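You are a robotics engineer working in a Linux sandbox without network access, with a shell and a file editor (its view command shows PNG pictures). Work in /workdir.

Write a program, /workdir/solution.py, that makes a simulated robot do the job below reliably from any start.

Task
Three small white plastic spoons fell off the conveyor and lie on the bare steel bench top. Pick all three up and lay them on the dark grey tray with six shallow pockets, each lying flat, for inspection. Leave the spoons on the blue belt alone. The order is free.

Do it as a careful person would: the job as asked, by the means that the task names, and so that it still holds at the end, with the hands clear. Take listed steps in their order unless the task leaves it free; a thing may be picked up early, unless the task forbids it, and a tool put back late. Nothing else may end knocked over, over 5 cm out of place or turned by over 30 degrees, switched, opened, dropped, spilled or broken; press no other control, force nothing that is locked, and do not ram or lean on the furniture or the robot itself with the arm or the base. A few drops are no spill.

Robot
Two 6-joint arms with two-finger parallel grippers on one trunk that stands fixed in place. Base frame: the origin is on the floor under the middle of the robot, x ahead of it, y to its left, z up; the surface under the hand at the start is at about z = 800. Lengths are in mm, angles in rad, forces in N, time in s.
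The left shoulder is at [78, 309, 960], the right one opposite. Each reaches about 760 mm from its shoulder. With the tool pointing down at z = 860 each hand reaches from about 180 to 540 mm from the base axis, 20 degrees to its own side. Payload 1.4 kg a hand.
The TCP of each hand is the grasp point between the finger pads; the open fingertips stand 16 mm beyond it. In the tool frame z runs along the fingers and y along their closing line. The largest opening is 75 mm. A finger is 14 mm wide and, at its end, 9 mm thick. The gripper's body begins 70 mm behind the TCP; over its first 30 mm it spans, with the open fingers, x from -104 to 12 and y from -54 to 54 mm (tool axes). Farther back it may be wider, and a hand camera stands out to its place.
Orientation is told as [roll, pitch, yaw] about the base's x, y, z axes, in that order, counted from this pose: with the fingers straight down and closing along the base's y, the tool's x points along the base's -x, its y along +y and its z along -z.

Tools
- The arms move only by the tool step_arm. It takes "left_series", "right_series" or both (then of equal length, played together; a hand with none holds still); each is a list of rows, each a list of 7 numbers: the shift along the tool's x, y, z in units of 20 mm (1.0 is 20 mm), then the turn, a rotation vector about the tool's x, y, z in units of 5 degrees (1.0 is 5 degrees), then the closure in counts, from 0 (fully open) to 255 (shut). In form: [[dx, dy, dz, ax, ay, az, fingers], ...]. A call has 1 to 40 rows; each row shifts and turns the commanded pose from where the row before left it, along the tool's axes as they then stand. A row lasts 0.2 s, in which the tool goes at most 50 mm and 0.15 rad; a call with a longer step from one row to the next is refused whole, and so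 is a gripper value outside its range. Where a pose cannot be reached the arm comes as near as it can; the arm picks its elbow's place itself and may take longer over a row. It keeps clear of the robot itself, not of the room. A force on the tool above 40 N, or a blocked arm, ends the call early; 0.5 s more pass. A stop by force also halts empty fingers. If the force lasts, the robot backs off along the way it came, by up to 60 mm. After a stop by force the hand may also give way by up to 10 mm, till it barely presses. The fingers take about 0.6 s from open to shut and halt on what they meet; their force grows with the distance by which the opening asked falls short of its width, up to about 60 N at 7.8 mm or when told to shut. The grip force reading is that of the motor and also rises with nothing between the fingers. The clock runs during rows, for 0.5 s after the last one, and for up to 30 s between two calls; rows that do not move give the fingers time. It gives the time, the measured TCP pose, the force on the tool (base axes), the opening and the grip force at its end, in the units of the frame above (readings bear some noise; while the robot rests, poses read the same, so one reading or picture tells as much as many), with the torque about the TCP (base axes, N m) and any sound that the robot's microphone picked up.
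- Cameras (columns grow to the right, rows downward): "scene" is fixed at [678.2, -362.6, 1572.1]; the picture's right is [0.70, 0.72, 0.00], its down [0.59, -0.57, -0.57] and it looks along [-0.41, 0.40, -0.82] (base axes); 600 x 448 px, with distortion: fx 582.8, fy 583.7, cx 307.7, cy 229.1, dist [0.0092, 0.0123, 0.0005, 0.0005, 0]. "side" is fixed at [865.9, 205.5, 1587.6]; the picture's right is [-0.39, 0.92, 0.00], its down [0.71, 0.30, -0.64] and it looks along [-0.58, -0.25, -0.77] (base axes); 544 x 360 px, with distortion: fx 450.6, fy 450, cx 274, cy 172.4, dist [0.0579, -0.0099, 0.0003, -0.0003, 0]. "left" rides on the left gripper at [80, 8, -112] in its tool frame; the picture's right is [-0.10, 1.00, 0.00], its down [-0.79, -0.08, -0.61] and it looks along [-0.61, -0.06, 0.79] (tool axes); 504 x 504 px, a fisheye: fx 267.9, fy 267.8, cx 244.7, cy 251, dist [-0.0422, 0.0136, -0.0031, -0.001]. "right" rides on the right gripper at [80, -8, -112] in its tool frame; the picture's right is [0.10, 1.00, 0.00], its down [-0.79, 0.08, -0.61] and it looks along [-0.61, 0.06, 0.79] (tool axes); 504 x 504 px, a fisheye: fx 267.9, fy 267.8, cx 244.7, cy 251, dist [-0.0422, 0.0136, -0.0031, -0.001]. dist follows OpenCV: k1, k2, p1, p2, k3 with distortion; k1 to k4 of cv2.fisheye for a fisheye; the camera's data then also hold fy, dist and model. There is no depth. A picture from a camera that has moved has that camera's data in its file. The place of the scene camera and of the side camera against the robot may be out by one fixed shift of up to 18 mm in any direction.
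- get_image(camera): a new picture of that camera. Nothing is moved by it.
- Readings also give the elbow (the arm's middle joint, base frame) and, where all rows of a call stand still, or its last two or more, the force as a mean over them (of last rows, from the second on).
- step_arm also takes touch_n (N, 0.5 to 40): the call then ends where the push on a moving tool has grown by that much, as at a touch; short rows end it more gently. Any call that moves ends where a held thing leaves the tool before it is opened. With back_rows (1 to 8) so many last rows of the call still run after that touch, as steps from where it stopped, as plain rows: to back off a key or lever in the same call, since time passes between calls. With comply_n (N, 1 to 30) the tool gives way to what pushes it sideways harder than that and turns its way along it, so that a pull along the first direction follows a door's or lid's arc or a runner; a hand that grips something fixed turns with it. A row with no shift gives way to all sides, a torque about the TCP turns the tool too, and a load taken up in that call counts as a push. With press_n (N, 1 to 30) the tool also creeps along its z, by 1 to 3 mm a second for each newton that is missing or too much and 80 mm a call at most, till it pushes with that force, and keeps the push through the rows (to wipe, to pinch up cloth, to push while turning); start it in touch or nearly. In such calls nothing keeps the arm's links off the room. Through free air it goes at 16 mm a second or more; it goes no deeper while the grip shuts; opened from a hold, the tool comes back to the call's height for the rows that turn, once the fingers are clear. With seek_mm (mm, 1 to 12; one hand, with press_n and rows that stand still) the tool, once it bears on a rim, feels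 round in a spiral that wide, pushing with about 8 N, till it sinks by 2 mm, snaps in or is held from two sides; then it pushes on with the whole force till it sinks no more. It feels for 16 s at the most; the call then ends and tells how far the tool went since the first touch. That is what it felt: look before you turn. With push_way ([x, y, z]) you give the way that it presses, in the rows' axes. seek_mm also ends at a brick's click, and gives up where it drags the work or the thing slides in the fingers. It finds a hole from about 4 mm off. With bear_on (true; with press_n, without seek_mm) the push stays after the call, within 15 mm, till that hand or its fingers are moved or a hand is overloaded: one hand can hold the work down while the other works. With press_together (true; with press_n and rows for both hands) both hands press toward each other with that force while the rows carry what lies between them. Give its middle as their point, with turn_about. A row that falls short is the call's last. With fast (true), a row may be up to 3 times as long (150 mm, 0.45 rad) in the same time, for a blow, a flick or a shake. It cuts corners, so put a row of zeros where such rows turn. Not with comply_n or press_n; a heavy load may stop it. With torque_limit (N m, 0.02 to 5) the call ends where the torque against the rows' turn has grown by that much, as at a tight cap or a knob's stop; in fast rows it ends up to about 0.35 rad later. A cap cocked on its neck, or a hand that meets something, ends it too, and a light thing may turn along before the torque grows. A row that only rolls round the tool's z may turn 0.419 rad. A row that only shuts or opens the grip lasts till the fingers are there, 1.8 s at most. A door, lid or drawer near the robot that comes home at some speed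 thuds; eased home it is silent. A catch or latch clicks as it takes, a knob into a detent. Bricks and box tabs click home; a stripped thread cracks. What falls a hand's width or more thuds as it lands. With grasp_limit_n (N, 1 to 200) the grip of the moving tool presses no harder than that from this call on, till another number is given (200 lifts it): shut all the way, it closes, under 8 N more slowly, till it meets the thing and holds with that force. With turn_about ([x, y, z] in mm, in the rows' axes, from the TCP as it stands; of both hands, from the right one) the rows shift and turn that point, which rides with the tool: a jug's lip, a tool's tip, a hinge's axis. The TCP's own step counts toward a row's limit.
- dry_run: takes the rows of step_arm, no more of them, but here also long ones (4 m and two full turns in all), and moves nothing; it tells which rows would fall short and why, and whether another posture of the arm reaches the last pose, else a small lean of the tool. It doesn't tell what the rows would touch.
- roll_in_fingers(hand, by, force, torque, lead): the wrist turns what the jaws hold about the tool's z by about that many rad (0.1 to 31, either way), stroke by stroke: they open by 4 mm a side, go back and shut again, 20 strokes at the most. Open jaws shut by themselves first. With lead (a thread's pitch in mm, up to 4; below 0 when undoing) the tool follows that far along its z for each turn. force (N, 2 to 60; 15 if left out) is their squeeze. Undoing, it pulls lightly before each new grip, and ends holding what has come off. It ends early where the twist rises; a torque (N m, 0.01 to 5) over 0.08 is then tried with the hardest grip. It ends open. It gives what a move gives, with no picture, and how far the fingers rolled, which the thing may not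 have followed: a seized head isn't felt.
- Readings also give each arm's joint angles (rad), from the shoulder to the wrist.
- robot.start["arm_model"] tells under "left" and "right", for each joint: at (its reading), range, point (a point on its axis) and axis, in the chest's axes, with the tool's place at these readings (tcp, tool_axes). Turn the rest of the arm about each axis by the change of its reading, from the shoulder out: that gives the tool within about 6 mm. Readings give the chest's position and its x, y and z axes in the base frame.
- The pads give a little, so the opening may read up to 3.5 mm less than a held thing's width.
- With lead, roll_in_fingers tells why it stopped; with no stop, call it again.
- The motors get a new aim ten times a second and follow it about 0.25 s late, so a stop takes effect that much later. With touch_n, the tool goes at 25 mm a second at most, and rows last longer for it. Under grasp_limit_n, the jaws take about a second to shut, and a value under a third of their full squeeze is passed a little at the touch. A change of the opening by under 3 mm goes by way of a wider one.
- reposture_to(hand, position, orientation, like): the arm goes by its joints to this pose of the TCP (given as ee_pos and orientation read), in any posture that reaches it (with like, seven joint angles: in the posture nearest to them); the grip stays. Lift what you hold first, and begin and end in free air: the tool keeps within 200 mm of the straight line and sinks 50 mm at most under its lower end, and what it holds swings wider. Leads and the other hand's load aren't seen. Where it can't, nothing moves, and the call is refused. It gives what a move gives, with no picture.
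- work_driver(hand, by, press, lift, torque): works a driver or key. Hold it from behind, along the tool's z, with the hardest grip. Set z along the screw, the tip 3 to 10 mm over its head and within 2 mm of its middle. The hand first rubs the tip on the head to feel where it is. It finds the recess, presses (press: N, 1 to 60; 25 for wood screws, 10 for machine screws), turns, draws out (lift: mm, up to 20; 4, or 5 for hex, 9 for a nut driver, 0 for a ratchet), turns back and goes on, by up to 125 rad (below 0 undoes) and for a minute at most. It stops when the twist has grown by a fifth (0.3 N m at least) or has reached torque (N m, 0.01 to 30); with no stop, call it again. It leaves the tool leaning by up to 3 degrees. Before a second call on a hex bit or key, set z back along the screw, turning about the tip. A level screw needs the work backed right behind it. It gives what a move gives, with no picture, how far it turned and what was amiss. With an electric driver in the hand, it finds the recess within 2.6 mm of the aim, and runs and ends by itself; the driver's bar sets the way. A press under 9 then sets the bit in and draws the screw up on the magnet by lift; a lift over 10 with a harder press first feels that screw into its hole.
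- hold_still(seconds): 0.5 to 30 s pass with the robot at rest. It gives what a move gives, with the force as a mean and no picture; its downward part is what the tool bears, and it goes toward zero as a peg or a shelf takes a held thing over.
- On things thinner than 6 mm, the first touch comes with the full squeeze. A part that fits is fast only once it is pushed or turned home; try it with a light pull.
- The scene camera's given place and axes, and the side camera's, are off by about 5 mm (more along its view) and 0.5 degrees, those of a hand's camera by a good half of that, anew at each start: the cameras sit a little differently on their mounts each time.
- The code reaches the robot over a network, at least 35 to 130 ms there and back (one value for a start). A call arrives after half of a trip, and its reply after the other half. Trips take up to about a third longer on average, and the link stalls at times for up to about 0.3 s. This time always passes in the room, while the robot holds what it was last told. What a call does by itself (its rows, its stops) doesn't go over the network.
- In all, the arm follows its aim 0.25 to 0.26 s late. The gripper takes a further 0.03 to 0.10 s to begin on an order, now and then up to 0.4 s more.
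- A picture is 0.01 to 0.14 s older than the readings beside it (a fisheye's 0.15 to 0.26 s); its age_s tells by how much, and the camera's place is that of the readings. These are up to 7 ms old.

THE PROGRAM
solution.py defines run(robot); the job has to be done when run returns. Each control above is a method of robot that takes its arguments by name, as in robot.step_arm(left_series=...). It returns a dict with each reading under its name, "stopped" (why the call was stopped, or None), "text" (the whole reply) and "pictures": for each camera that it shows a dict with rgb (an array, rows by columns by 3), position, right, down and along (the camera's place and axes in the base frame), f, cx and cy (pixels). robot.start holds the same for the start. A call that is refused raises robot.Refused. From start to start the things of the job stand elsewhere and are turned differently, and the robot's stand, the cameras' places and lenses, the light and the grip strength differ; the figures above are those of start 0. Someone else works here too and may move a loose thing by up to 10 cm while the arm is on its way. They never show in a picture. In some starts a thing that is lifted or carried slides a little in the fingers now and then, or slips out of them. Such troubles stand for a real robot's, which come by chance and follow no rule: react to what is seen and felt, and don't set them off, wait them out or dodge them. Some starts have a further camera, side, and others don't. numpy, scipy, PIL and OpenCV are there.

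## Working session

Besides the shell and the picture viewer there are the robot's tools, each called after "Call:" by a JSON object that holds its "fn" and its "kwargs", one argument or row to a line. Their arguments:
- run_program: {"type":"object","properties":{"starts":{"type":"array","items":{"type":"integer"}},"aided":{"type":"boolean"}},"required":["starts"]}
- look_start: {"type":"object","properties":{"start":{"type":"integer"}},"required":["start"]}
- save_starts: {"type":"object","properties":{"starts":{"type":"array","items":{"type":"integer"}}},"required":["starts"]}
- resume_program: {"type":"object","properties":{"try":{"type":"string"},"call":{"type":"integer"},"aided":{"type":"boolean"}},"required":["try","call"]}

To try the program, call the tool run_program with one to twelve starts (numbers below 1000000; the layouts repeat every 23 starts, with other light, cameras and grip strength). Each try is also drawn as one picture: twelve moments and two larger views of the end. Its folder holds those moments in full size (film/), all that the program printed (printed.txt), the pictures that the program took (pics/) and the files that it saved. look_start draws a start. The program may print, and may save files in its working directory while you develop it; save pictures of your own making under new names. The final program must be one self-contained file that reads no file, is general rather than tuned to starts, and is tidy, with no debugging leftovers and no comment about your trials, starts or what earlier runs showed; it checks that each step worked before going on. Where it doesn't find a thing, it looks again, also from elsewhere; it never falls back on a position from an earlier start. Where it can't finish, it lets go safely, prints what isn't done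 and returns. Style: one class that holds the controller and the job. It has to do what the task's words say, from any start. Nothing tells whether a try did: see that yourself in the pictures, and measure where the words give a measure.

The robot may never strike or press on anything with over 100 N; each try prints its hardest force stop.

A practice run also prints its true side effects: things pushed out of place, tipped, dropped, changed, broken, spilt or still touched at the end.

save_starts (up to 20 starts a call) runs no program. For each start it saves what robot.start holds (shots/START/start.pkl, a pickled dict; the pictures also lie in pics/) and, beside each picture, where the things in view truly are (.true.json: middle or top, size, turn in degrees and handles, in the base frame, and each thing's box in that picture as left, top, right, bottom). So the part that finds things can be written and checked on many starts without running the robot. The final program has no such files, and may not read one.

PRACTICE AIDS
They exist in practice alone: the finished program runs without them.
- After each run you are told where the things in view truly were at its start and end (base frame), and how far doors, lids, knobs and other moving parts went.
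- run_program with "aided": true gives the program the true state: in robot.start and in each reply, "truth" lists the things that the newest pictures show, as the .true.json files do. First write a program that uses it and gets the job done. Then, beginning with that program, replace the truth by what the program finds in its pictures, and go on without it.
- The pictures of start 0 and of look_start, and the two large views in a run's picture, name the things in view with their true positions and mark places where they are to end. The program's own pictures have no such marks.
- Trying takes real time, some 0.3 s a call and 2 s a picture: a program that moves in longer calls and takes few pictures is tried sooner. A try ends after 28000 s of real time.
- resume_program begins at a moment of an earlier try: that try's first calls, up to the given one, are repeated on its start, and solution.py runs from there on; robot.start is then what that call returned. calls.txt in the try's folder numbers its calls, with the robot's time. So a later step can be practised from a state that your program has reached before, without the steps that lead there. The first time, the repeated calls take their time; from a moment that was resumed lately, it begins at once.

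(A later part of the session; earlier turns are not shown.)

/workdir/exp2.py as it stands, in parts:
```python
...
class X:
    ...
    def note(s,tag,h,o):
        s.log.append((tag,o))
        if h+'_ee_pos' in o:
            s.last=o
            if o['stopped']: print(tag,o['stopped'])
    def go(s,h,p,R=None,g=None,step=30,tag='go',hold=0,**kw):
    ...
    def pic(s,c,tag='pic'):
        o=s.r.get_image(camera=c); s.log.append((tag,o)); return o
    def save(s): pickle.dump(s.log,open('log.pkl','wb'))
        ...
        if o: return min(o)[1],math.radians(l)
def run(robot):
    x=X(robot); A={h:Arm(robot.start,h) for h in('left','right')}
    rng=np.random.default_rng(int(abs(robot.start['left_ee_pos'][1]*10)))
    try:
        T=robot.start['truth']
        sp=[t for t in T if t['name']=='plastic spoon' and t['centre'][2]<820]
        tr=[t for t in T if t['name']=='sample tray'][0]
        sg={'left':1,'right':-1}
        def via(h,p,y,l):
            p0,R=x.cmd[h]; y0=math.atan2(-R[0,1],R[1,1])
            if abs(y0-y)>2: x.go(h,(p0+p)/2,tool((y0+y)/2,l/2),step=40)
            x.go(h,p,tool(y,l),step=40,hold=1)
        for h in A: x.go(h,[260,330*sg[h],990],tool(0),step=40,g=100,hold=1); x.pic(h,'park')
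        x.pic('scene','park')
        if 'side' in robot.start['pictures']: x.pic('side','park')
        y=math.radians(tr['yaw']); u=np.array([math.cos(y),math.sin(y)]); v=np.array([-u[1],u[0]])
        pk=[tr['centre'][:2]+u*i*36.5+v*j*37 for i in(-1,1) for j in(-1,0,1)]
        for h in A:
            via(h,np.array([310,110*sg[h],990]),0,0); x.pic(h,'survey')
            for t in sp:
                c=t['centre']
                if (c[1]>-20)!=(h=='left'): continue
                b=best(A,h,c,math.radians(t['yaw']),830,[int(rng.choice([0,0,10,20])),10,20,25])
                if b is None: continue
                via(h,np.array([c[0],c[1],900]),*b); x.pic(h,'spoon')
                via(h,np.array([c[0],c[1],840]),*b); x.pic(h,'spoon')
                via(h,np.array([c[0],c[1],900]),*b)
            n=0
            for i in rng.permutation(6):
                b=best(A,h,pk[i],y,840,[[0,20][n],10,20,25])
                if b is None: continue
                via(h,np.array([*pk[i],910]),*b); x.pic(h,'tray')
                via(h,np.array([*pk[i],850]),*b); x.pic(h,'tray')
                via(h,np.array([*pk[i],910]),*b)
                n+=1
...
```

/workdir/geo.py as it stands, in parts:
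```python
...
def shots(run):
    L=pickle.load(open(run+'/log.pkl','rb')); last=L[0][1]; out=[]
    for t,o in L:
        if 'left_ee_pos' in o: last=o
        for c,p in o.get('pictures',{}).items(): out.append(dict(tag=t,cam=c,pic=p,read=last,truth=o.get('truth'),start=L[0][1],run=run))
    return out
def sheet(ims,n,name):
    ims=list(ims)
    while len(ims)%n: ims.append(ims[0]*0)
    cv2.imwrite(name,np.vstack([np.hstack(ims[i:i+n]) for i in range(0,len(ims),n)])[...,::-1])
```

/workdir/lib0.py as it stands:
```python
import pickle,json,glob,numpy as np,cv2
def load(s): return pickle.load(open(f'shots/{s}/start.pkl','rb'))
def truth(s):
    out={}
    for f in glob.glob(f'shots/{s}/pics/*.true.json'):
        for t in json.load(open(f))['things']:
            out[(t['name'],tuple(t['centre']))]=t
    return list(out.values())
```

```bash
cd /workdir; mkdir -p src; cat > src/a_head.py <<'E'
"""Pick the three fallen spoons off the bench and lay each in a pocket of the sample tray.

Lengths are in mm and angles in rad.  A pose is a 4 x 4 matrix.
"""
import math
from types import SimpleNamespace

import cv2
import numpy as np
from scipy.ndimage import map_coordinates, maximum_filter
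from scipy.optimize import least_squares
from scipy.spatial.transform import Rotation

HANDS = ("left", "right")
SIDE = {"left": 1.0, "right": -1.0}
SPOONS = 3

BENCH_Z = 800.0
SEARCH_AREA = ((150.0, 690.0), (-430.0, 430.0))   # x and y range of the bench within reach

TRAY_SIZE = (152.2, 124.3)
TRAY_HEIGHT = 11.0
TRAY_Z = BENCH_Z + TRAY_HEIGHT
POCKET_SIZE = (64.5, 31.6)
POCKETS = np.array([(36.2 * i, 38.85 * j) for i in (-1, 1) for j in (-1, 0, 1)])

BOWL = (20.8, 13.0)        # half length and half width of a spoon's bowl
STUB = 10.4                # how far the handle's stub stands out from the bowl
RIM_HEIGHT = 5.5           # height of the bowl's rim over what the spoon lies on

TIP = 16.0                 # the fingertips stand this far beyond the TCP
TIP_CORNER = (7.5, 1.8, 14.5)   # a fingertip's corner as the hand camera sees it, from the pad
FINGER_HULLS = (
    ((8, -1, 17), (8, 4, 17), (-5, -1, 15), (10, 10, -17), (-22, -1, -20), (10, -1, -17)),
    ((10, 10, -17), (0, 32, -45), (10, 27, -68), (10, -1, -68), (-60, -1, -55), (-22, -1, -20)),
)
TOOL_DOWN = np.diag([-1.0, 1.0, -1.0])


# ---------------------------------------------------------------- geometry

def pose(rotation=np.eye(3), position=(0, 0, 0)):
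    matrix = np.eye(4)
    matrix[:3, :3], matrix[:3, 3] = rotation, position
    return matrix


def turn(vector):
    return cv2.Rodrigues(np.asarray(vector, float))[0]


def turn_vector(rotation):
    return Rotation.from_matrix(rotation).as_rotvec()


def nudge(x):
    """The pose of a small motion: three shifts, then a rotation vector."""
    return pose(turn(x[3:6]), x[:3])


def flat_pose(x, y, z, yaw):
    return pose(turn((0, 0, yaw)), (x, y, z))


def apply(matrix, points):
    return np.asarray(points, float) @ matrix[:3, :3].T + matrix[:3, 3]


def inverse(matrix):
    return pose(matrix[:3, :3].T, -matrix[:3, :3].T @ matrix[:3, 3])


def heading(matrix):
    """Yaw of a pose, taken from its y axis, which stays level when a tool leans."""
    return math.atan2(-matrix[0, 1], matrix[1, 1])


def wrap(angle, period=2 * math.pi):
    return (angle + period / 2) % period - period / 2


def gap(a, b):
    """Level distance between two poses."""
    return float(np.linalg.norm(a[:2, 3] - b[:2, 3]))


def arm_chain(start, hand):
    """The moving joints of an arm, in the base frame."""
    model = start["arm_model"][hand]
    chest = pose(np.array(start["chest axes"]).T, start["chest position"])
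    axes = np.array(model["axis"], float) @ chest[:3, :3].T
    used = np.linalg.norm(axes, axis=1) > 0.5
    return SimpleNamespace(
        used=used, at=np.array(model["at"])[used], limits=np.array(model["range"])[used],
        points=apply(chest, model["point"])[used],
        axes=axes[used] / np.linalg.norm(axes[used], axis=1, keepdims=True),
        tool=chest @ pose(np.array(model["tool_axes"]).T, model["tcp"]))


def forward(chain, joints):
    """Tool pose and Jacobian at these joint angles."""
    link, points, axes = np.eye(4), [], []
    for point, axis, angle in zip(chain.points, chain.axes, joints - chain.at):
        points.append(apply(link, point))
        axes.append(link[:3, :3] @ axis)
        rotation = turn(axis * angle)
        link = link @ pose(rotation, point - rotation @ point)
    tool = link @ chain.tool
    return tool, np.hstack([np.cross(axes, tool[:3, 3] - np.array(points)), axes]).T


# ---------------------------------------------------------------- cameras

def make_view(picture):
    axes = np.array([picture["right"], picture["down"], picture["along"]], float).T
    grey = cv2.cvtColor(np.ascontiguousarray(picture["rgb"]), cv2.COLOR_RGB2GRAY).astype(np.float32)
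    view = SimpleNamespace(
        grey=grey, pose=pose(Rotation.from_matrix(axes).as_matrix(), picture["position"]),
        focal=np.array([picture["f"], picture.get("fy", picture["f"])], float),
        centre=np.array([picture["cx"], picture["cy"]], float),
        dist=np.array(picture.get("dist", np.zeros(5)), float),
        fisheye=picture.get("model") == "fisheye",
        clear=np.zeros(grey.shape, np.uint8))
    view.clear[3:-3, 3:-3] = 1
    if view.fisheye:
        rows, columns = np.indices(grey.shape)
        view.clear[np.hypot(columns - view.centre[0], rows - view.centre[1]) > view.focal[0]] = 0
    return view


def pixels(view, points, frame=None):
    """Where points appear; frame takes them to the camera's axes (default: base points)."""
    x, y, z = np.moveaxis(apply(inverse(view.pose) if frame is None else frame, points), -1, 0)
    k = view.dist
    if view.fisheye:
        radius = np.hypot(x, y) + 1e-9
        angle = np.arctan2(radius, z)
        a2 = np.minimum(angle, 1.3) ** 2
        scale = angle * (1 + a2 * (k[0] + a2 * (k[1] + a2 * (k[2] + a2 * k[3])))) / radius
        u, v = x * scale, y * scale
    else:
        x, y = x / np.maximum(z, 1.0), y / np.maximum(z, 1.0)
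        r2 = np.minimum(x * x + y * y, 1.0)
        scale = 1 + r2 * (k[0] + r2 * (k[1] + r2 * k[4]))
        u = x * scale + 2 * k[2] * x * y + k[3] * (r2 + 2 * x * x)
        v = y * scale + 2 * k[3] * x * y + k[2] * (r2 + 2 * y * y)
    return np.stack([u, v], -1) * view.focal + view.centre


def sample(image, uv, order=1):
    return map_coordinates(image, [uv[..., 1], uv[..., 0]], order=order)


def hide_gripper(view, tool_in_camera, opening, margin=1):
    """Mark the part of a hand camera's picture that its own gripper covers."""
    hidden = np.zeros_like(view.clear)
    for side in (-1, 1):
        for hull in FINGER_HULLS:
            corners = (np.array(hull, float) + (0, opening / 2, 0)) * (1, side, 1)
            outline = cv2.convexHull(np.round(pixels(view, corners, tool_in_camera)).astype(np.int32))
            cv2.fillConvexPoly(hidden, outline, 1)
    hidden[int(pixels(view, (10, 0, -58), tool_in_camera)[1]):] = 1
    view.clear[cv2.dilate(hidden, np.ones((2 * margin + 1,) * 2, np.uint8)) > 0] = 0


def top_view(view, area, z, step):
    """The picture laid flat on the plane z: brightness, validity, and the x and y of its cells."""
    xs, ys = (np.arange(low, high, step) for low, high in area)
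    x, y = np.meshgrid(xs, ys)
    uv = pixels(view, np.stack([x, y, np.full_like(x, z)], -1)).astype(np.float32)
    grey = cv2.remap(view.grey, uv, None, cv2.INTER_LINEAR, borderMode=cv2.BORDER_REPLICATE)
    clear = cv2.remap(view.clear, uv, None, cv2.INTER_NEAREST)
    return grey, clear.astype(np.float32), xs, ys


def stencil_grid(radius, step, yaw):
    """Coordinates along and across yaw for the cells of a square stencil."""
    ticks = np.arange(-round(radius / step), round(radius / step) + 1) * step
    x, y = np.meshgrid(ticks, ticks)
    return x * math.cos(yaw) + y * math.sin(yaw), y * math.cos(yaw) - x * math.sin(yaw)


def correlate(image, stencil):
    return cv2.filter2D(image, -1, stencil.astype(np.float32), borderType=cv2.BORDER_CONSTANT)


def peaks(scores, yaws, xs, ys, z, spacing, least, most):
    """Best local maxima of a stack of score maps, as (score, pose)."""
    best = scores.max(0)
    cells = np.argwhere((best == maximum_filter(best, int(spacing / (xs[1] - xs[0])))) & (best > least))
    cells = sorted(map(tuple, cells), key=lambda cell: -best[cell])[:most]
    return [(float(best[i, j]), flat_pose(xs[j], ys[i], z, yaws[scores[:, i, j].argmax()])) for i, j in cells]


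def find_edges(view, image, frame, points, normals, signs, reach):
    """Search across model edges for the steepest rise (sign 1) or fall (-1) along their normals."""
    uv = pixels(view, points, frame)
    along = pixels(view, points + np.cross((0, 0, 1), normals), frame) - uv
    along /= np.linalg.norm(along, axis=1, keepdims=True) + 1e-9
    across = along[:, ::-1] * (1, -1)
    across *= np.sign(np.sum((pixels(view, points + normals, frame) - uv) * across, 1, keepdims=True))
    offsets = np.arange(-reach - 1, reach + 1.01, 0.5)
    line = uv[:, None] + offsets[:, None] * across[:, None]
    profile = np.mean([sample(image, line + shift * along[:, None]) for shift in (-1, 0, 1)], 0)
    slope = (profile[:, 4:] - profile[:, :-4]) * np.reshape(signs, (-1, 1))
    index = np.clip(slope.argmax(1), 1, slope.shape[1] - 2)
    before, peak, after = (slope[np.arange(len(index)), index + i] for i in (-1, 0, 1))
    fine = 0.25 * (before - after) / np.minimum(before - 2 * peak + after, -1e-6)
    offset = offsets[2:-2][index] + np.clip(fine, -0.5, 0.5)
    return SimpleNamespace(
        uv=uv + offset[:, None] * across, across=across,
        strength=np.where((peak >= before) & (peak >= after), peak, 0.0),
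        seen=sample(view.clear, line, 0).all(1))


def fit_edges(view, frame, points, edges, use, prior_frame, spread, tolerance):
    """Move a model, tied to prior_frame by spread, onto found edges; gives its frame and the misses."""
    def misses(x):
        uv = pixels(view, points[use], prior_frame @ nudge(x * spread))
        return np.sum((uv - edges.uv[use]) * edges.across[use], 1)

    moved = inverse(prior_frame) @ frame
    x = np.r_[moved[:3, 3], turn_vector(moved[:3, :3])] / spread
    for _ in range(5):
        miss = misses(x)
        slope = np.stack([(misses(x + 1e-3 * e) - miss) / 1e-3 for e in np.eye(6)], 1)
        weighted = slope.T / (1 + (miss / tolerance) ** 2) / tolerance ** 2 / 4
        x = x - np.linalg.solve(weighted @ slope + np.eye(6), weighted @ miss + x)
    return prior_frame @ nudge(x * spread), misses(x)
E
cat > src/b_tray.py <<'E'


# ---------------------------------------------------------------- the tray

def rectangle_edges(centre, size, spacing):
    """Points on a rectangle's sides and their outward normals."""
    points, normals = [], []
    for axis in (0, 1):
        span = size[1 - axis] / 2 - 4
        for side in (-1, 1):
            for offset in np.linspace(-span, span, int(2 * span / spacing) + 1):
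                normal = np.eye(3)[axis] * side
                points.append(np.r_[centre, 0] + normal * size[axis] / 2 + np.eye(3)[1 - axis] * offset)
                normals.append(normal)
    return np.array(points), np.array(normals)


def tray_candidates(view, area):
    """Dark patches of the tray's size in brighter surroundings."""
    step, half = 4.0, np.array(TRAY_SIZE) / 2
    grey, clear, xs, ys = top_view(view, area, TRAY_Z - 3, step)
    level = np.log(grey + 15) * clear
    yaws, scores = np.arange(0, math.pi, math.pi / 36), []
    for yaw in yaws:
        u, v = stencil_grid(120, step, yaw)
        outside = np.maximum(abs(u) - half[0], abs(v) - half[1])
        means, shares = [], []
        for stencil in ((outside < 0) & (outside > -30), (outside > 0) & (outside < 20)):
            count = correlate(clear, stencil)
            means.append(correlate(level, stencil) / (count + 1))
            shares.append(count / stencil.sum())
        scores.append((means[1] - means[0]) * np.clip(np.minimum(*shares) / 0.6, 0, 1))
    return [place for _, place in peaks(np.array(scores), yaws, xs, ys, TRAY_Z, 70, 0.2, 4)]


def fit_tray(view, guess):
    """The tray's pose in the camera's axes, fitted to its outline and ribs; None if it does not fit."""
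    prior = frame = inverse(view.pose) @ guess
    spread = np.array([30, 30, 15, 0.08, 0.08, 0.2])
    rim, rim_normals = rectangle_edges((0, 0), TRAY_SIZE, 5)
    pockets = [rectangle_edges(centre, POCKET_SIZE, 5) for centre in POCKETS]
    inside = pixels(view, np.vstack([points for points, _ in pockets]), frame)
    shades = sample(view.grey, inside)[sample(view.clear, inside, 0) > 0]
    if len(shades) < 60:
        return None
    shade = np.median(shades) + 15
    level = np.log(view.grey + 15)
    outline_image = np.clip((view.grey + 15) / shade, 1.35, 1.6)
    scale = view.focal[0] / np.linalg.norm(frame[:3, 3])

    for reach in (14, 9, 5):
        facing = np.sum((inverse(frame)[:3, 3] - rim) * rim_normals, 1) > 0
        points = rim - np.outer(facing, (0, 0, TRAY_HEIGHT))
        edges = find_edges(view, outline_image, frame, points, rim_normals, 1, max(3, round(reach * scale)))
        use = edges.seen & (edges.strength > 0.06)
        if use.sum() < 20:
            return None
        frame, _ = fit_edges(view, frame, points, edges, use, prior, spread, max(0.7, reach * scale / 5))

    filled = sample(view.grey, pixels(view, np.c_[POCKETS, np.zeros(6)], frame)) + 15 > 1.5 * shade
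    parts = [(rim, rim_normals)] + [part for part, full in zip(pockets, filled) if not full]
    points, normals = (np.vstack(column) for column in zip(*parts))
    on_rim = np.arange(len(points)) < len(rim)
    for reach in (3.5, 2.5, 1.5, 1.2):
        eye = inverse(frame)[:3, 3] - points
        facing = np.sum(eye * normals, 1) / eye[:, 2] * on_rim
        edges = find_edges(view, level, frame, points, normals, np.where(facing > 0, -1, 1),
                           max(2, round(reach * scale)))
        seen = edges.seen & ((facing <= 0) | (facing > 0.4))
        use = seen & (edges.strength > 0.05)
        if use.sum() < 60:
            return None
        frame, misses = fit_edges(view, frame, points, edges, use, prior, spread, max(0.4, reach * scale / 4))
    quality = np.sum(abs(misses) < 0.9) / seen.sum()
    if quality < 0.65:
        return None
    return SimpleNamespace(frame=frame, quality=quality, edges=int(use.sum()), filled=filled, shade=shade)


def find_tray(view, area):
    for guess in tray_candidates(view, area):
        fit = fit_tray(view, guess)
        if fit:
            return fit
    return None
E
cat > dev.py <<'E'
import glob,pickle,time,sys,os
exec(''.join(open(f).read() for f in sorted(glob.glob('src/[a-c]_*.py'))))
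from geo import shots,sheet
from lib0 import load,truth
def toolpose(read,h): return pose(Rotation.from_euler('xyz',read[h+'_orientation']).as_matrix()@TOOL_DOWN,read[h+'_ee_pos'])
def startshots(n):
    d=load(n); d['truth']=truth(n)
    return [dict(tag='start',cam=c,pic=p,read=d,truth=d['truth'],start=d,run=f'shots/{n}') for c,p in d['pictures'].items()]
def viewof(s,margin=6):
    v=make_view(s['pic'])
    if s['cam'] in HANDS: hide_gripper(v,inverse(v.pose)@toolpose(s['read'],s['cam']),s['read'][s['cam']+'_grip_width'],margin)
    return v
E
cat > t4.py <<'E'
exec(open('dev.py').read())
out=[]
for run in sorted(glob.glob('runs/004_*')):
    line=run[9:]+' '; t0=time.time()
    for s in shots(run):
        v=viewof(s); f=find_tray(v,((100,750),(-450,450)))
        tr=[t for t in s['start']['truth'] if t['name']=='sample tray'][0]
        if f:
            W=v.pose@f.frame; e=np.linalg.norm(W[:2,3]-tr['centre'][:2])
            line+=f"{s['tag'][:2]}{s['cam'][:2]}:{f.quality:.2f}/{e:.0f} "
            out.append(dict(run=run,cam=s['cam'],tag=s['tag'],read=s['read'],start={k:v for k,v in s['start'].items() if k!='pictures'},pose=v.pose,frame=f.frame,n=f.edges,q=f.quality))
        else: line+=f"{s['tag'][:2]}{s['cam'][:2]}:- "
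    print(line,round(time.time()-t0))
for o in out: o['read']={k:v for k,v in o['read'].items() if k!='pictures'}
pickle.dump(out,open('fits.pkl','wb'))
E
python3 t4.py
```

```text
start1 stsc:1.00/13 stri:0.89/16 stle:1.00/21 stsi:0.83/26 pale:- pari:0.68/25 pasc:- pasi:- sule:0.99/23 sple:0.99/26 sple:- trle:0.98/8 trle:0.99/6 trle:1.00/3 trle:0.98/3 suri:0.92/15 spri:- spri:- spri:0.87/21 spri:0.65/26 trri:0.99/5 trri:0.98/3 trri:0.99/3 trri:0.98/1  22
start16 stsc:- stri:0.91/16 stle:- stsi:- pale:- pari:- pasc:- pasi:- sule:0.87/10 sple:- sple:- suri:0.93/12 spri:- spri:- spri:0.92/11 spri:0.95/9 trri:0.97/7 trri:0.98/8 trri:0.98/6 trri:0.97/6  19
start2 stsc:1.00/17 stri:0.90/28 stle:1.00/8 stsi:0.91/11 pale:0.86/16 pari:0.76/11 pasc:- pasi:- sule:1.00/7 sple:1.00/6 sple:1.00/4 trle:1.00/6 trle:0.74/6 trle:1.00/7 trle:0.98/7 suri:0.96/24 spri:0.75/6 spri:- spri:- spri:- trri:1.00/48 trri:0.69/22 trri:0.97/18 trri:0.75/21  23
start20 stsc:- stri:- stle:0.78/13 stsi:- pale:0.85/9 pari:- pasc:- pasi:- sule:1.00/9 sple:- sple:- trle:0.99/8 trle:0.98/7 trle:1.00/9 trle:0.93/8 suri:0.99/27 spri:- spri:- spri:- spri:- trri:1.00/31 trri:0.98/21 trri:1.00/22 trri:0.99/29  22
start4 stsc:- stri:1.00/5 stle:1.00/15 stsi:- pale:1.00/6 pari:0.93/6 pasc:- pasi:- sule:1.00/13 sple:0.95/15 sple:- trle:0.99/15 trle:0.97/12 trle:0.99/12 trle:0.99/11 suri:0.93/5 spri:1.00/2 spri:1.00/3 spri:- spri:- trri:- trri:0.96/0 trri:0.99/1 trri:0.99/3  22
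start5 stsc:- stri:1.00/16 stle:- stsi:0.86/22 pale:0.85/10 pari:- pasc:- pasi:0.86/22 sule:0.97/11 sple:1.00/3 sple:0.91/2 sple:0.76/9 sple:0.69/7 trle:0.99/8 trle:0.98/7 trle:1.00/10 trle:0.97/9 suri:0.99/17 spri:- spri:- trri:1.00/4 trri:0.99/2 trri:0.99/6 trri:0.92/4  23
start7 stsc:- stri:0.99/18 stle:0.97/20 stsi:- pale:- pari:0.85/33 pasc:- pasi:- sule:0.98/21 sple:- sple:- trle:0.99/12 trle:0.99/11 trle:1.00/13 trle:0.97/13 suri:0.99/14 spri:1.00/14 spri:- spri:1.00/5 spri:0.98/8 trri:1.00/13 trri:- trri:1.00/13 trri:-  23
start9 stsc:- stri:1.00/5 stle:0.99/20 stsi:- pale:- pari:0.89/3 pasc:- pasi:- sule:1.00/17 sple:0.98/6 sple:- trle:- trle:0.93/9 trle:0.98/10 trle:0.94/10 suri:1.00/12 spri:- spri:- spri:- spri:- trri:0.95/12 trri:0.95/11 trri:1.00/10 trri:-  21
```

```bash
cd /workdir; cat > t5.py <<'E'
exec(open('dev.py').read())
ims=[]
for run,tag,cam,k in [(1,'park','scene',0),(7,'start','scene',0),(7,'start','side',0),(4,'tray','right',0),(7,'tray','right',1),(7,'tray','right',3),(9,'tray','left',0),(2,'tray','right',0)]:
    s=[s for s in shots(f'runs/004_start{run}') if s['tag']==tag and s['cam']==cam][k]
    v=viewof(s); im=s['pic']['rgb'].copy(); im[v.clear==0,0]=120
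    C=tray_candidates(v,((100,750),(-450,450)))
    for i,g in enumerate(C[:2]):
        P=apply(g,rectangle_edges((0,0),TRAY_SIZE,4)[0])
        for u in pixels(v,P): cv2.circle(im,tuple(np.round(u).astype(int)),1,[(0,255,0),(255,255,0)][i],-1)
    print(run,cam,[(g[:2,3],round(math.degrees(heading(g)))) for g in C])
    o=np.zeros((450,500,3),np.uint8); im=im[:450,:500]; o[:im.shape[0],:im.shape[1]]=im; ims.append(o)
sheet(ims,4,'v/a.png')
E
python3 t5.py
```

```text
1 scene [(array([ 188., -114.]), 170), (array([100., 350.]), 90), (array([104., 246.]), 90), (array([104.,  74.]), 90)]
7 scene [(array([184.,  18.]), 0), (array([ 108., -354.]), 90), (array([ 112., -170.]), 90), (array([112., 182.]), 90)]
7 side [(array([104.,  46.]), 90), (array([ 104., -354.]), 90), (array([ 188., -202.]), 135), (array([104., 230.]), 90)]
4 right [(array([232., -74.]), 0), (array([508., 326.]), 85), (array([128., -54.]), 110), (array([ 548., -446.]), 25)]
7 right [(array([412., -78.]), 170)]
7 right [(array([400., -78.]), 170), (array([664., 178.]), 85), (array([ 500., -142.]), 40), (array([500., -94.]), 100)]
9 left [(array([ 108., -150.]), 80), (array([ 100., -206.]), 80), (array([ 376., -138.]), 175), (array([ 160., -170.]), 90)]
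2 right [(array([368.,  34.]), 170), (array([540., 434.]), 165), (array([496., 226.]), 135), (array([660., 310.]), 35)]
```

View /workdir/v/a.png

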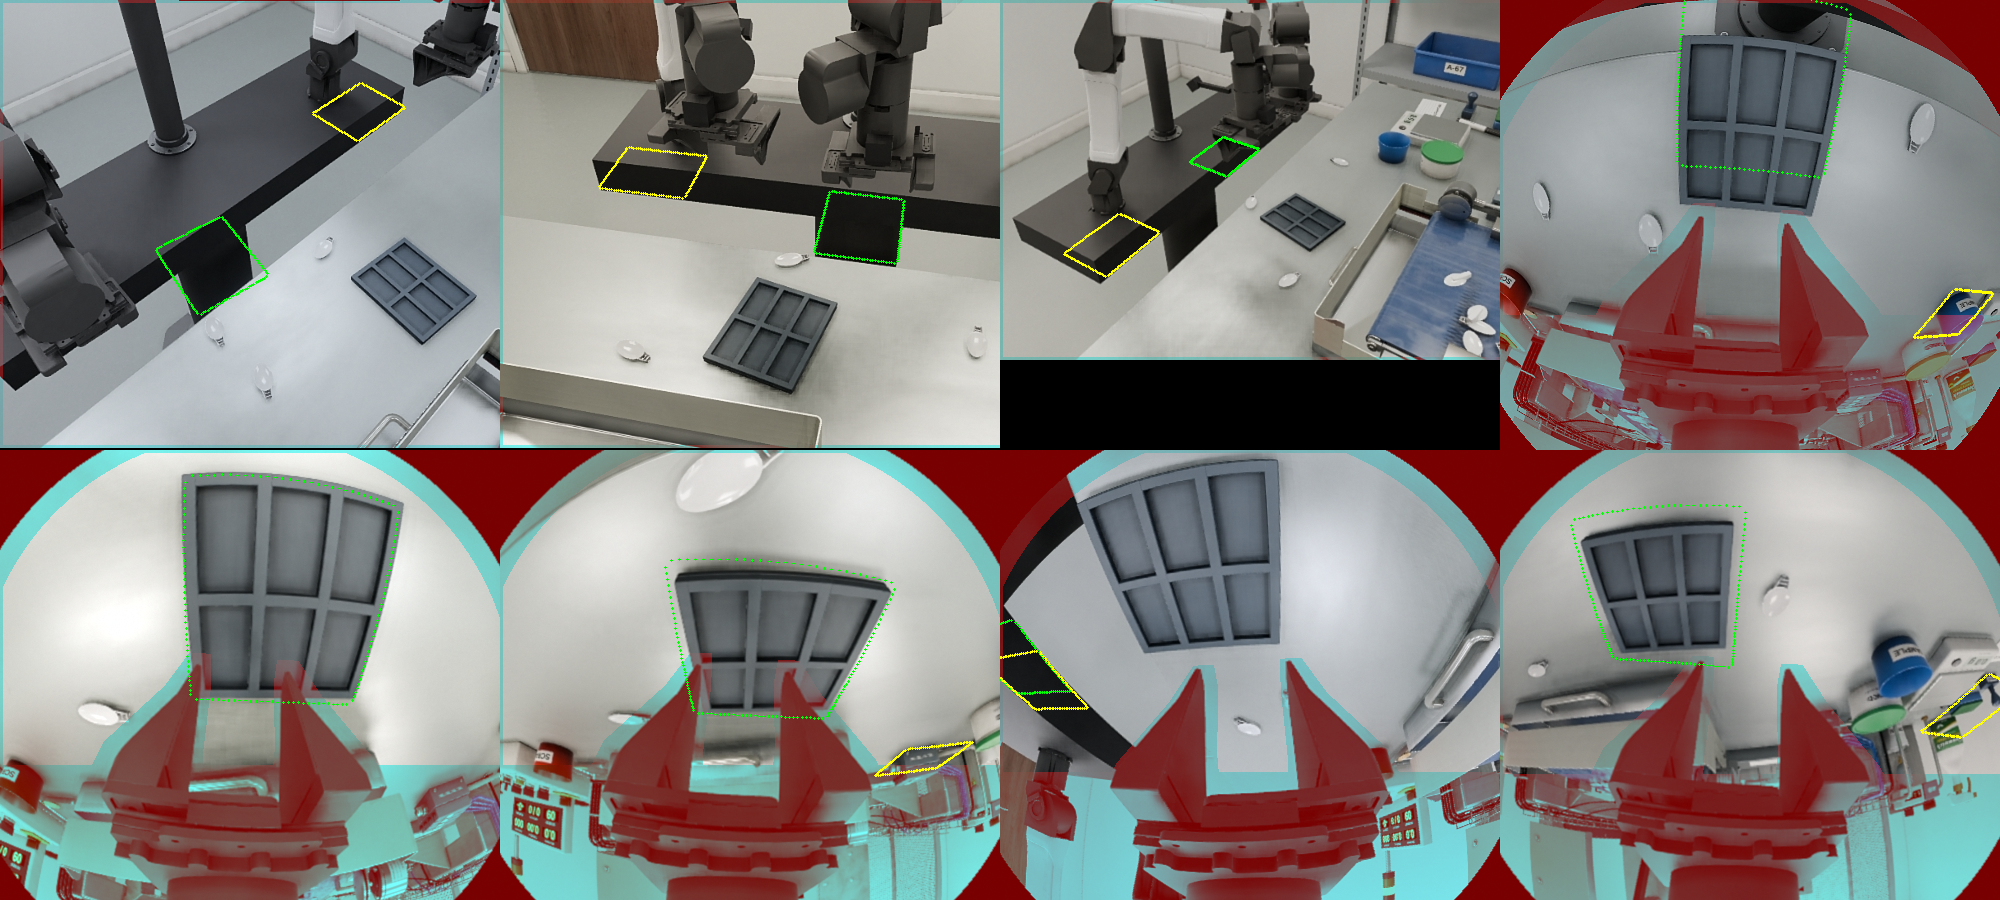

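```bash
cd /workdir; python3 - <<'E'
s=open('src/b_tray.py').read()
a=s.index('def tray_candidates'); b=s.index('def find_tray')
s=s[:a]+'''def tray_candidates(view, area):
    """Dark grey patches of the tray's size in brighter surroundings."""
    step, half = 4.0, np.array(TRAY_SIZE) / 2
    grey, clear, xs, ys = top_view(view, area, TRAY_Z - 3, step)
    if clear.sum() < 200:
        return []
    share = grey / (np.percentile(grey[clear > 0], 75) + 1)
    bright = np.interp(share, (0.6, 0.75), (0, 1)).astype(np.float32) * clear
    dark = np.interp(share, (0.1, 0.22, 0.6, 0.75), (0, 1, 1, 0)).astype(np.float32) * clear
    yaws, scores = np.arange(0, math.pi, math.pi / 36), []
    for yaw in yaws:
        u, v = stencil_grid(124, step, yaw)
        outside = np.maximum(abs(u) - half[0], abs(v) - half[1])
        score = 1.0
        for image, stencil in ((dark, outside < 0), (bright, (outside > 0) & (outside < 20))):
            score = score * correlate(image, stencil) / np.maximum(correlate(clear, stencil), 0.6 * stencil.sum())
        scores.append(score)
    return [place for _, place in peaks(np.array(scores), yaws, xs, ys, TRAY_Z, 70, 0.25, 5)]


def fit_tray(view, guess):
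    """The tray's pose in the camera's axes, fitted to its outline and ribs; None if it does not fit."""
    prior = frame = inverse(view.pose) @ guess
    spread = np.array([30, 30, 15, 0.08, 0.08, 0.2])
    rim, rim_normals = rectangle_edges((0, 0), TRAY_SIZE, 5)
    pockets = [rectangle_edges(centre, POCKET_SIZE, 5) for centre in POCKETS]
    shades = []
    for points, rank in ((np.vstack([rim * size for size in (0.3, 0.5, 0.7)]), 55), (rim + 18 * rim_normals, 60)):
        uv = pixels(view, points, frame)
        values = sample(view.grey, uv)[sample(view.clear, uv, 0) > 0]
        if len(values) < 25:
            return None
        shades.append(np.percentile(values, rank))
    dark, bright = shades
    if bright < 1.2 * dark:
        return None
    outline_image = np.clip((view.grey - dark) / (bright - dark), 0.3, 0.65)
    level = np.log(view.grey + 15)
    scale = view.focal[0] / np.linalg.norm(frame[:3, 3])

    for reach in (16, 10, 6, 4):
        facing = np.sum((inverse(frame)[:3, 3] - rim) * rim_normals, 1) > 0
        points = rim - np.outer(facing, (0, 0, TRAY_HEIGHT))
        edges = find_edges(view, outline_image, frame, points, rim_normals, 1, max(3, round(reach * scale)))
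        use = edges.seen & (edges.strength > 0.1)
        if use.sum() < 20:
            return None
        frame, _ = fit_edges(view, frame, points, edges, use, prior, spread, max(0.7, reach * scale / 5))

    filled = sample(view.grey, pixels(view, np.c_[POCKETS, np.zeros(6)], frame)) > (dark + bright) / 2
    parts = [(rim, rim_normals)] + [part for part, full in zip(pockets, filled) if not full]
    points, normals = (np.vstack(column) for column in zip(*parts))
    on_rim = np.arange(len(points)) < len(rim)
    for reach in (3.5, 2.5, 1.5, 1.2):
        eye = inverse(frame)[:3, 3] - points
        facing = np.sum(eye * normals, 1) / eye[:, 2] * on_rim
        edges = find_edges(view, level, frame, points, normals, np.where(facing > 0, -1, 1),
                           max(2, round(reach * scale)))
        seen = edges.seen & ((facing <= 0) | (facing > 0.4))
        use = seen & (edges.strength > 0.05)
        if use.sum() < 60:
            return None
        frame, misses = fit_edges(view, frame, points, edges, use, prior, spread, max(0.4, reach * scale / 4))
    quality = np.sum(abs(misses) < 0.9) / seen.sum()
    if quality < 0.7:
        return None
    return SimpleNamespace(frame=frame, quality=quality, edges=int(use.sum()), dark=dark, bright=bright)


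'''+s[b:]
open('src/b_tray.py','w').write(s)
E
python3 t4.py
```

```text
start1 stsc:1.00/13 stri:- stle:1.00/21 stsi:0.83/26 pale:0.86/26 pari:- pasc:1.00/13 pasi:0.83/26 sule:0.99/23 sple:0.99/26 sple:- trle:0.98/8 trle:0.99/6 trle:1.00/3 trle:0.98/3 suri:0.92/15 spri:- spri:- spri:0.87/21 spri:0.73/20 trri:0.99/5 trri:0.98/3 trri:0.99/3 trri:0.98/1  21
start16 stsc:0.71/16 stri:0.91/16 stle:- stsi:0.92/8 pale:- pari:- pasc:- pasi:0.91/8 sule:0.87/10 sple:- sple:- suri:0.93/12 spri:- spri:- spri:0.92/11 spri:0.95/9 trri:0.97/7 trri:0.98/8 trri:0.98/6 trri:0.97/6  18
start2 stsc:1.00/17 stri:0.89/28 stle:1.00/8 stsi:0.91/11 pale:0.86/16 pari:0.76/11 pasc:1.00/17 pasi:- sule:1.00/7 sple:1.00/6 sple:1.00/4 trle:1.00/6 trle:0.99/4 trle:1.00/7 trle:0.98/7 suri:0.96/24 spri:0.75/6 spri:- spri:- spri:- trri:1.00/48 trri:0.95/24 trri:0.97/18 trri:0.94/23  20
start20 stsc:0.85/13 stri:0.97/27 stle:0.78/13 stsi:0.91/19 pale:0.85/9 pari:0.83/6 pasc:0.83/13 pasi:0.90/19 sule:1.00/9 sple:- sple:- trle:0.99/8 trle:0.98/7 trle:1.00/9 trle:0.93/8 suri:0.99/27 spri:- spri:- spri:- spri:- trri:1.00/31 trri:0.98/21 trri:1.00/22 trri:0.99/29  20
start4 stsc:0.92/13 stri:1.00/5 stle:1.00/15 stsi:- pale:1.00/6 pari:0.93/6 pasc:0.92/13 pasi:- sule:1.00/13 sple:- sple:- trle:0.99/15 trle:- trle:0.99/12 trle:0.99/11 suri:0.93/5 spri:- spri:- spri:- spri:- trri:0.95/2 trri:0.96/0 trri:0.99/1 trri:0.99/3  20
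start5 stsc:0.75/32 stri:1.00/16 stle:- stsi:0.86/22 pale:0.85/10 pari:- pasc:0.75/32 pasi:0.86/22 sule:0.96/11 sple:1.00/3 sple:0.91/2 sple:0.76/9 sple:- trle:0.99/8 trle:0.98/7 trle:1.00/10 trle:0.97/9 suri:0.99/17 spri:- spri:- trri:1.00/4 trri:0.99/2 trri:0.99/6 trri:0.92/4  20
start7 stsc:1.00/9 stri:0.99/18 stle:- stsi:0.86/9 pale:- pari:0.85/33 pasc:1.00/8 pasi:0.86/9 sule:0.98/21 sple:- sple:- trle:0.99/12 trle:0.99/11 trle:1.00/13 trle:0.97/13 suri:0.99/14 spri:- spri:- spri:1.00/5 spri:0.98/8 trri:1.00/13 trri:1.00/11 trri:1.00/13 trri:0.91/9  20
start9 stsc:0.90/20 stri:1.00/5 stle:0.99/20 stsi:0.76/22 pale:0.84/9 pari:0.89/3 pasc:0.91/20 pasi:0.78/21 sule:1.00/17 sple:0.98/6 sple:- trle:- trle:0.95/9 trle:0.98/10 trle:0.94/10 suri:1.00/12 spri:- spri:- spri:- spri:- trri:0.95/12 trri:0.95/11 trri:1.00/10 trri:0.91/7  19
```

```bash
cd /workdir; cat > t6.py <<'E'
exec(open('dev.py').read())
np.set_printoptions(linewidth=200,suppress=True)
F=pickle.load(open('fits.pkl','rb'))
for run in sorted({f['run'] for f in F}):
  for h in HANDS:
    O=[f for f in F if f['run']==run and f['cam']==h and f['q']>.88 and f['n']>150]
    if len(O)<3: continue
    ch=arm_chain(O[0]['start'],h); tr=[t for t in O[0]['start']['truth'] if t['name']=='sample tray'][0]
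    T0=flat_pose(*tr['centre'][:2],811,math.radians(tr['yaw']))
    def errs(x):
        out=[]
        for o in O:
            q=np.array(o['read'][h+'_joint angles'])[ch.used]
            C=forward(ch,q+x[:6])[0]@inverse(forward(ch,q)[0])@o['pose']@nudge(x[6:12])
            W=C@o['frame']; T=T0@nudge([x[12],x[13],0,0,0,x[14]])
            if W[:3,0]@T[:3,0]<0: W=W@flat_pose(0,0,0,math.pi)
            out.append(np.r_[W[:3,3]-T[:3,3],np.degrees(turn_vector(W[:3,:3]@T[:3,:3].T))])
        return np.array(out)
    sp=np.r_[[.05]*6,2,2,2,.005,.005,.005,.5,.5,.008]
    r=least_squares(lambda x:np.r_[(errs(x)/[1,1,1,.3,.3,.2]).ravel(),x/sp],np.zeros(15),x_scale=sp)
    e=errs(r.x)
    print(run[9:],h[0],len(O),'dq',np.degrees(r.x[:6]).round(1),'mount',r.x[6:9].round(1),np.degrees(r.x[9:12]).round(1),'rms',np.sqrt((e**2).mean(0)).round(2),'max',abs(e).max(0).round(1))
E
python3 t6.py
```

```text
start1 l 7 dq [-0.2  0.8 -0.6  1.3  1.3  5.7] mount [ 0.2  0.4 -1. ] [ 0.1 -0.1 -0.1] rms [0.46 0.91 0.55 0.11 0.19 0.11] max [1.  1.3 1.2 0.2 0.3 0.1]
start1 r 5 dq [ 0.1  0.1 -0.3  0.   0.8  3.1] mount [-0.1 -1.1 -1.7] [-0.2  0.   0.1] rms [0.3  0.39 0.42 0.08 0.12 0.11] max [0.5 0.7 0.7 0.2 0.2 0.2]
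start16 r 6 dq [-0.8 -0.1  0.3  0.2 -1.8 -3.3] mount [-0.6  0.2 -1.9] [-0.3  0.2  0.2] rms [0.45 0.77 0.34 0.1  0.18 0.2 ] max [0.8 1.2 0.5 0.1 0.4 0.3]
start2 l 8 dq [ 0.5 -0.5  0.7 -2.   0.2  1.5] mount [ 2.3 -3.3 -4.1] [-0.3 -0.  -0.2] rms [0.57 0.98 1.04 0.14 0.12 0.13] max [0.9 1.5 1.7 0.3 0.3 0.2]
start2 r 5 dq [  1.2  -7.3  12.  -11.2  -0.3   0.6] mount [ 7.1  3.  -8.1] [-0.9 -0.4 -0.7] rms [ 4.46  5.4  11.38  1.78  1.28  0.08] max [ 7.3  7.3 17.6  2.8  2.2  0.1]
start20 l 5 dq [ 0.2 -0.8  0.9 -1.3 -1.5  0.9] mount [ 1.6  0.1 -2.8] [-0.1  0.  -0.1] rms [0.51 0.36 1.14 0.12 0.1  0.08] max [0.7 0.4 1.7 0.2 0.2 0.1]
start20 r 6 dq [-1.6  2.8 -3.9  7.3  0.4  1.2] mount [-0.1  9.1  6.7] [0.7 0.4 0.3] rms [4.29 4.49 6.11 0.91 0.9  0.13] max [ 8.5  9.1 12.6  1.9  1.6  0.2]
start4 l 5 dq [-0.5  1.6 -1.4  2.1  1.6  0.6] mount [-0.1 -0.1 -0.2] [-0.4 -0.  -0. ] rms [0.78 0.74 0.84 0.11 0.25 0.05] max [1.  1.2 1.6 0.2 0.4 0.1]
start4 r 7 dq [ 0.9 -0.1 -0.1  0.1  1.9  1. ] mount [ 0.7 -0.3 -3.7] [-0.4  0.2  0.1] rms [0.6  0.19 0.36 0.19 0.2  0.08] max [0.9 0.4 0.6 0.4 0.5 0.1]
start5 l 7 dq [ 0.6 -1.6  2.1 -3.5 -0.3 -0. ] mount [ 1.9 -4.6 -7.1] [-0.3  0.  -0.1] rms [0.67 0.89 1.02 0.24 0.17 0.15] max [1.  1.7 1.7 0.4 0.3 0.3]
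start5 r 5 dq [ 0.4  1.4 -2.1  1.9  2.4  2.2] mount [ 0.8  0.6 -0.7] [-0.2 -0.1 -0.1] rms [0.44 0.53 0.71 0.17 0.2  0.13] max [0.7 1.  1.  0.3 0.4 0.3]
start7 l 5 dq [-0.3  0.9 -0.9  0.8  2.   1.2] mount [0.  2.5 2.6] [0.1 0.1 0. ] rms [0.7  0.93 0.91 0.12 0.14 0.06] max [1.  1.6 1.1 0.2 0.2 0.1]
start7 r 8 dq [ 1.5 -2.4  3.4 -4.1  1.4  4.3] mount [-0.7  0.9 -0.2] [-0.5  0.2  0.3] rms [1.27 1.34 2.16 0.19 0.22 0.13] max [2.2 2.7 3.5 0.4 0.4 0.3]
start9 l 6 dq [-0.7  0.4  0.4  1.4  1.  -0.7] mount [1.9 7.2 2. ] [0.2 0.3 0.1] rms [1.77 2.65 3.76 0.62 0.49 0.08] max [3.7 4.5 7.7 1.1 0.9 0.1]
start9 r 7 dq [-0.8  1.7 -2.5  3.5  0.6  1.2] mount [ 1.8 -1.2  2.5] [-0.   0.4  0.2] rms [1.02 1.88 0.88 0.16 0.23 0.06] max [2.1 4.  1.9 0.3 0.4 0.1]
```

```bash
cd /workdir; cat >> t6.py <<'E'
    if abs(e).max()>3.4:
        for o,ee in zip(O,e):
            M=inverse(toolpose(o['read'],h))@o['pose']; W=o['pose']@o['frame']
            print('    ',o['tag'],o['read']['clock'],o['read'][h+'_ee_pos'],o['read'][h+'_joint angles'],M[:3,3].round(1),(W[:3,3]-T0[:3,3]).round(0),np.degrees(turn_vector(W[:3,:3]@flat_pose(0,0,0,-heading(W))[:3,:3]))[:2].round(1),o['read'][h+'_ft_force'])
E
python3 t6.py | grep -A8 -E '^start(2|20) r|^start9 l' | cut -c1-210
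```

```text
start2 r 5 dq [  1.2  -7.3  12.  -11.2  -0.3   0.6] mount [ 7.1  3.  -8.1] [-0.9 -0.4 -0.7] rms [ 4.46  5.4  11.38  1.78  1.28  0.08] max [ 7.3  7.3 17.6  2.8  2.2  0.1]
     survey 23.0 [307.8, -113.1, 989.1] [0.569, 0.283, 0.0, 1.464, 1.389, 1.567, 0.56] [  79.5   -7.9 -111.3] [-12. -20. -22.] [-2.9  5.5] [-3.1, -2.3, -1.6]
     tray 39.7 [373.7, 107.2, 901.0] [0.939, 1.168, 0.0, 0.311, 1.529, 1.878, 1.094] [  80.1   -7.7 -108.1] [-13. -46. -33.] [-7.6  6.6] [3.3, 2.6, -0.3]
     tray 40.9 [378.8, 113.2, 864.2] [0.939, 0.99, 0.0, 0.81, 1.141, 1.878, 1.094] [  79.5   -7.6 -111.7] [  5. -23. -13.] [-4.7  4.6] [-8.5, -10.1, -1.7]
     tray 43.4 [360.6, 36.2, 912.3] [0.873, 0.621, 0.0, 1.264, 1.059, 1.876, 1.026] [  80.7   -8.9 -110.9] [ 13. -12.   0.] [-2.   3.1] [-4.8, -6.6, -2.6]
     tray 44.7 [363.5, 40.2, 857.6] [0.874, 0.682, 0.0, 1.384, 0.88, 1.876, 1.026] [  79.5   -7.5 -111.1] [  7. -21. -16.] [-3.5  4.3] [-0.2, 1.3, 2.5]
start20 l 5 dq [ 0.2 -0.8  0.9 -1.3 -1.5  0.9] mount [ 1.6  0.1 -2.8] [-0.1  0.  -0.1] rms [0.51 0.36 1.14 0.12 0.1  0.08] max [0.7 0.4 1.7 0.2 0.2 0.1]
start20 r 6 dq [-1.6  2.8 -3.9  7.3  0.4  1.2] mount [-0.1  9.1  6.7] [0.7 0.4 0.3] rms [4.29 4.49 6.11 0.91 0.9  0.13] max [ 8.5  9.1 12.6  1.9  1.6  0.2]
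     start 0.0 [303.6, -157.4, 1025.9] [0.457, 0.147, 0.0, 1.478, 1.456, 1.566, 0.457] [  80.    -9.  -111.6] [11. 24. 17.] [ 2.4 -6.5] [-0.4, -0.3, -0.6]
     survey 25.4 [309.4, -106.5, 990.2] [0.581, 0.302, 0.0, 1.435, 1.4, 1.566, 0.579] [  79.9   -8.9 -111.5] [ 6. 27. 14.] [ 2.8 -5.8] [-5.2, -4.5, -4.3]
     tray 38.0 [423.8, 63.1, 912.1] [0.806, 0.935, 0.0, 0.723, 1.225, 1.826, 0.796] [  81.4   -9.6 -111.1] [ 7. 30.  9.] [ 5.  -6.2] [-5.4, -7.6, -1.8]
     tray 39.4 [421.3, 61.1, 837.8] [0.808, 0.967, 0.0, 0.956, 1.0, 1.826, 0.796] [  80.4   -8.8 -111.5] [-4. 21. -0.] [ 3.9 -5.2] [6.4, 8.0, 0.8]
     tray 42.1 [350.4, 66.0, 908.7] [0.925, 0.717, 0.0, 1.117, 1.108, 1.847, 0.908] [  79.7   -8.1 -111.4] [-10.  19. -10.] [ 2.5 -2.9] [5.4, 7.2, 1.5]
     tray 43.5 [352.6, 69.7, 858.3] [0.927, 0.733, 0.0, 1.295, 0.887, 1.847, 0.909] [  79.8   -8.6 -111.6] [-5. 28.  6.] [ 4.7 -4.7] [0.0, -1.4, 1.4]
start4 l 5 dq [-0.5  1.6 -1.4  2.1  1.6  0.6] mount [-0.1 -0.1 -0.2] [-0.4 -0.  -0. ] rms [0.78 0.74 0.84 0.11 0.25 0.05] max [1.  1.2 1.6 0.2 0.4 0.1]
start4 r 7 dq [ 0.9 -0.1 -0.1  0.1  1.9  1. ] mount [ 0.7 -0.3 -3.7] [-0.4  0.2  0.1] rms [0.6  0.19 0.36 0.19 0.2  0.08] max [0.9 0.4 0.6 0.4 0.5 0.1]
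--
start9 l 6 dq [-0.7  0.4  0.4  1.4  1.  -0.7] mount [1.9 7.2 2. ] [0.2 0.3 0.1] rms [1.77 2.65 3.76 0.62 0.49 0.08] max [3.7 4.5 7.7 1.1 0.9 0.1]
     start 0.0 [273.5, 18.4, 969.0] [0.833, 0.419, 0.0, 1.36, 1.356, 1.576, 0.829] [  80.     7.7 -111.6] [ -6. -19.   9.] [-3.3 -0.4] [0.6, -1.0, 0.3]
     survey 6.8 [307.7, 110.7, 989.9] [0.576, 0.284, 0.0, 1.457, 1.391, 1.569, 0.571] [  79.9    7.7 -111.8] [ -2. -17.  11.] [-2.7 -1.3] [-3.6, 2.6, -1.9]
     spoon 8.8 [397.4, 233.2, 899.5] [0.197, 0.478, 0.0, 1.552, 1.112, 1.573, -0.009] [  80.     7.7 -111.7] [ 1. -6.  8.] [-1.6 -2. ] [-5.5, 1.3, -0.2]
     tray 16.6 [413.9, -108.0, 837.2] [0.819, 1.047, 0.0, 0.819, 0.981, 1.271, -0.737] [  79.8    7.9 -111.8] [-6. -6.  1.] [-2.7 -0.5] [9.1, -9.4, 0.1]
     tray 19.2 [375.1, -108.2, 900.2] [0.892, 0.986, 0.0, 0.674, 1.234, 1.339, -0.688] [  79.4    8.1 -110.9] [-9. -5. -8.] [-1.8  0.5] [9.0, -10.9, 1.8]
     tray 20.5 [374.7, -108.6, 843.5] [0.894, 0.958, 0.0, 0.955, 0.974, 1.339, -0.686] [  79.9    7.6 -111.9] [-4. -9.  5.] [-3.4 -0.9] [4.9, -5.0, 0.5]
start9 r 7 dq [-0.8  1.7 -2.5  3.5  0.6  1.2] mount [ 1.8 -1.2  2.5] [-0.   0.4  0.2] rms [1.02 1.88 0.88 0.16 0.23 0.06] max [2.1 4.  1.9 0.3 0.4 0.1]
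     start 0.0 [324.5, -224.4, 967.9] [0.236, 0.168, 0.0, 1.693, 1.274, 1.562, 0.236] [  78.9   -8.4 -111.2] [2. 5. 5.] [ 0.8 -2.3] [0.3, 0.0, 0.7]
```

```bash
cd /workdir; python3 - <<'E'
s=open('exp2.py').read()
s=s[:s.index('def run(robot)')]+'''
def run(robot):
    x=X(robot)
    try:
        T=robot.start['truth']
        tr=[t for t in T if t['name']=='sample tray'][0]
        c=np.array(tr['centre'][:2])+[-36,-30]; y=math.radians((tr['yaw']+90)%180-90)
        x.go('left',[260,330,990],tool(0),step=40,g=100,hold=1)
        h='right'; R=tool(y,math.radians(20))
        def two(tag):
            x.pic(h,tag); o=robot.hold_still(seconds=1.5); x.note('hold',h,o); x.pic(h,tag+'+')
        x.go(h,[*c,950],R,step=40,g=100,hold=1)
        x.go(h,[*c,880],R,step=40,hold=1); two('down')
        x.go(h,[*c,850],R,step=40,hold=1); two('low')
        x.go(h,[*c,880],R,step=40,hold=1); two('up')
        x.go(h,[*(c+30),880],R,step=40,hold=1); two('out')
        x.go(h,[*c,880],R,step=40,hold=1); two('in')
        x.go(h,[*c,875],R,step=2,hold=1); x.pic(h,'d5')
        x.go(h,[*c,870],R,step=2,hold=1); x.pic(h,'d5')
        x.go(h,[*c,860],R,step=2,hold=1); x.pic(h,'d10')
        x.go(h,[*c,850],R,step=2,hold=1); x.pic(h,'d10')
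        x.go(h,[*c,855],R,step=2,hold=1); x.pic(h,'u5')
        x.go(h,[*c,860],R,step=2,hold=1); x.pic(h,'u5')
        x.go(h,[*c,870],R,step=2,hold=1); x.pic(h,'u10')
        x.go(h,[*c,880],R,step=2,hold=1); x.pic(h,'u10')
    finally: x.save()
'''
open('solution.py','w').write(s)
E
cat > t7.py <<'E'
exec(open('dev.py').read())
np.set_printoptions(linewidth=200,suppress=True)
for run in sys.argv[1:]:
  print(run)
  for s in shots(run):
    if s['cam']!='right': continue
    v=viewof(s); f=find_tray(v,((100,750),(-450,450)))
    if not f: print('-'); continue
    tr=[t for t in s['start']['truth'] if t['name']=='sample tray'][0]
    T0=flat_pose(*tr['centre'][:2],811,math.radians(tr['yaw']))
    if (v.pose@f.frame)[:3,0]@T0[:3,0]<0: T0=T0@flat_pose(0,0,0,math.pi)
    E=T0@inverse(v.pose@f.frame); p=np.array(s['read']['right_ee_pos'])
    print(f"{s['tag']:6s}",p,np.delete(s['read']['right_joint angles'],2),'err',(apply(E,p)-p).round(1),np.degrees(turn_vector(E[:3,:3])).round(1),round(f.quality,2))
E
```

```text
(no output)
```

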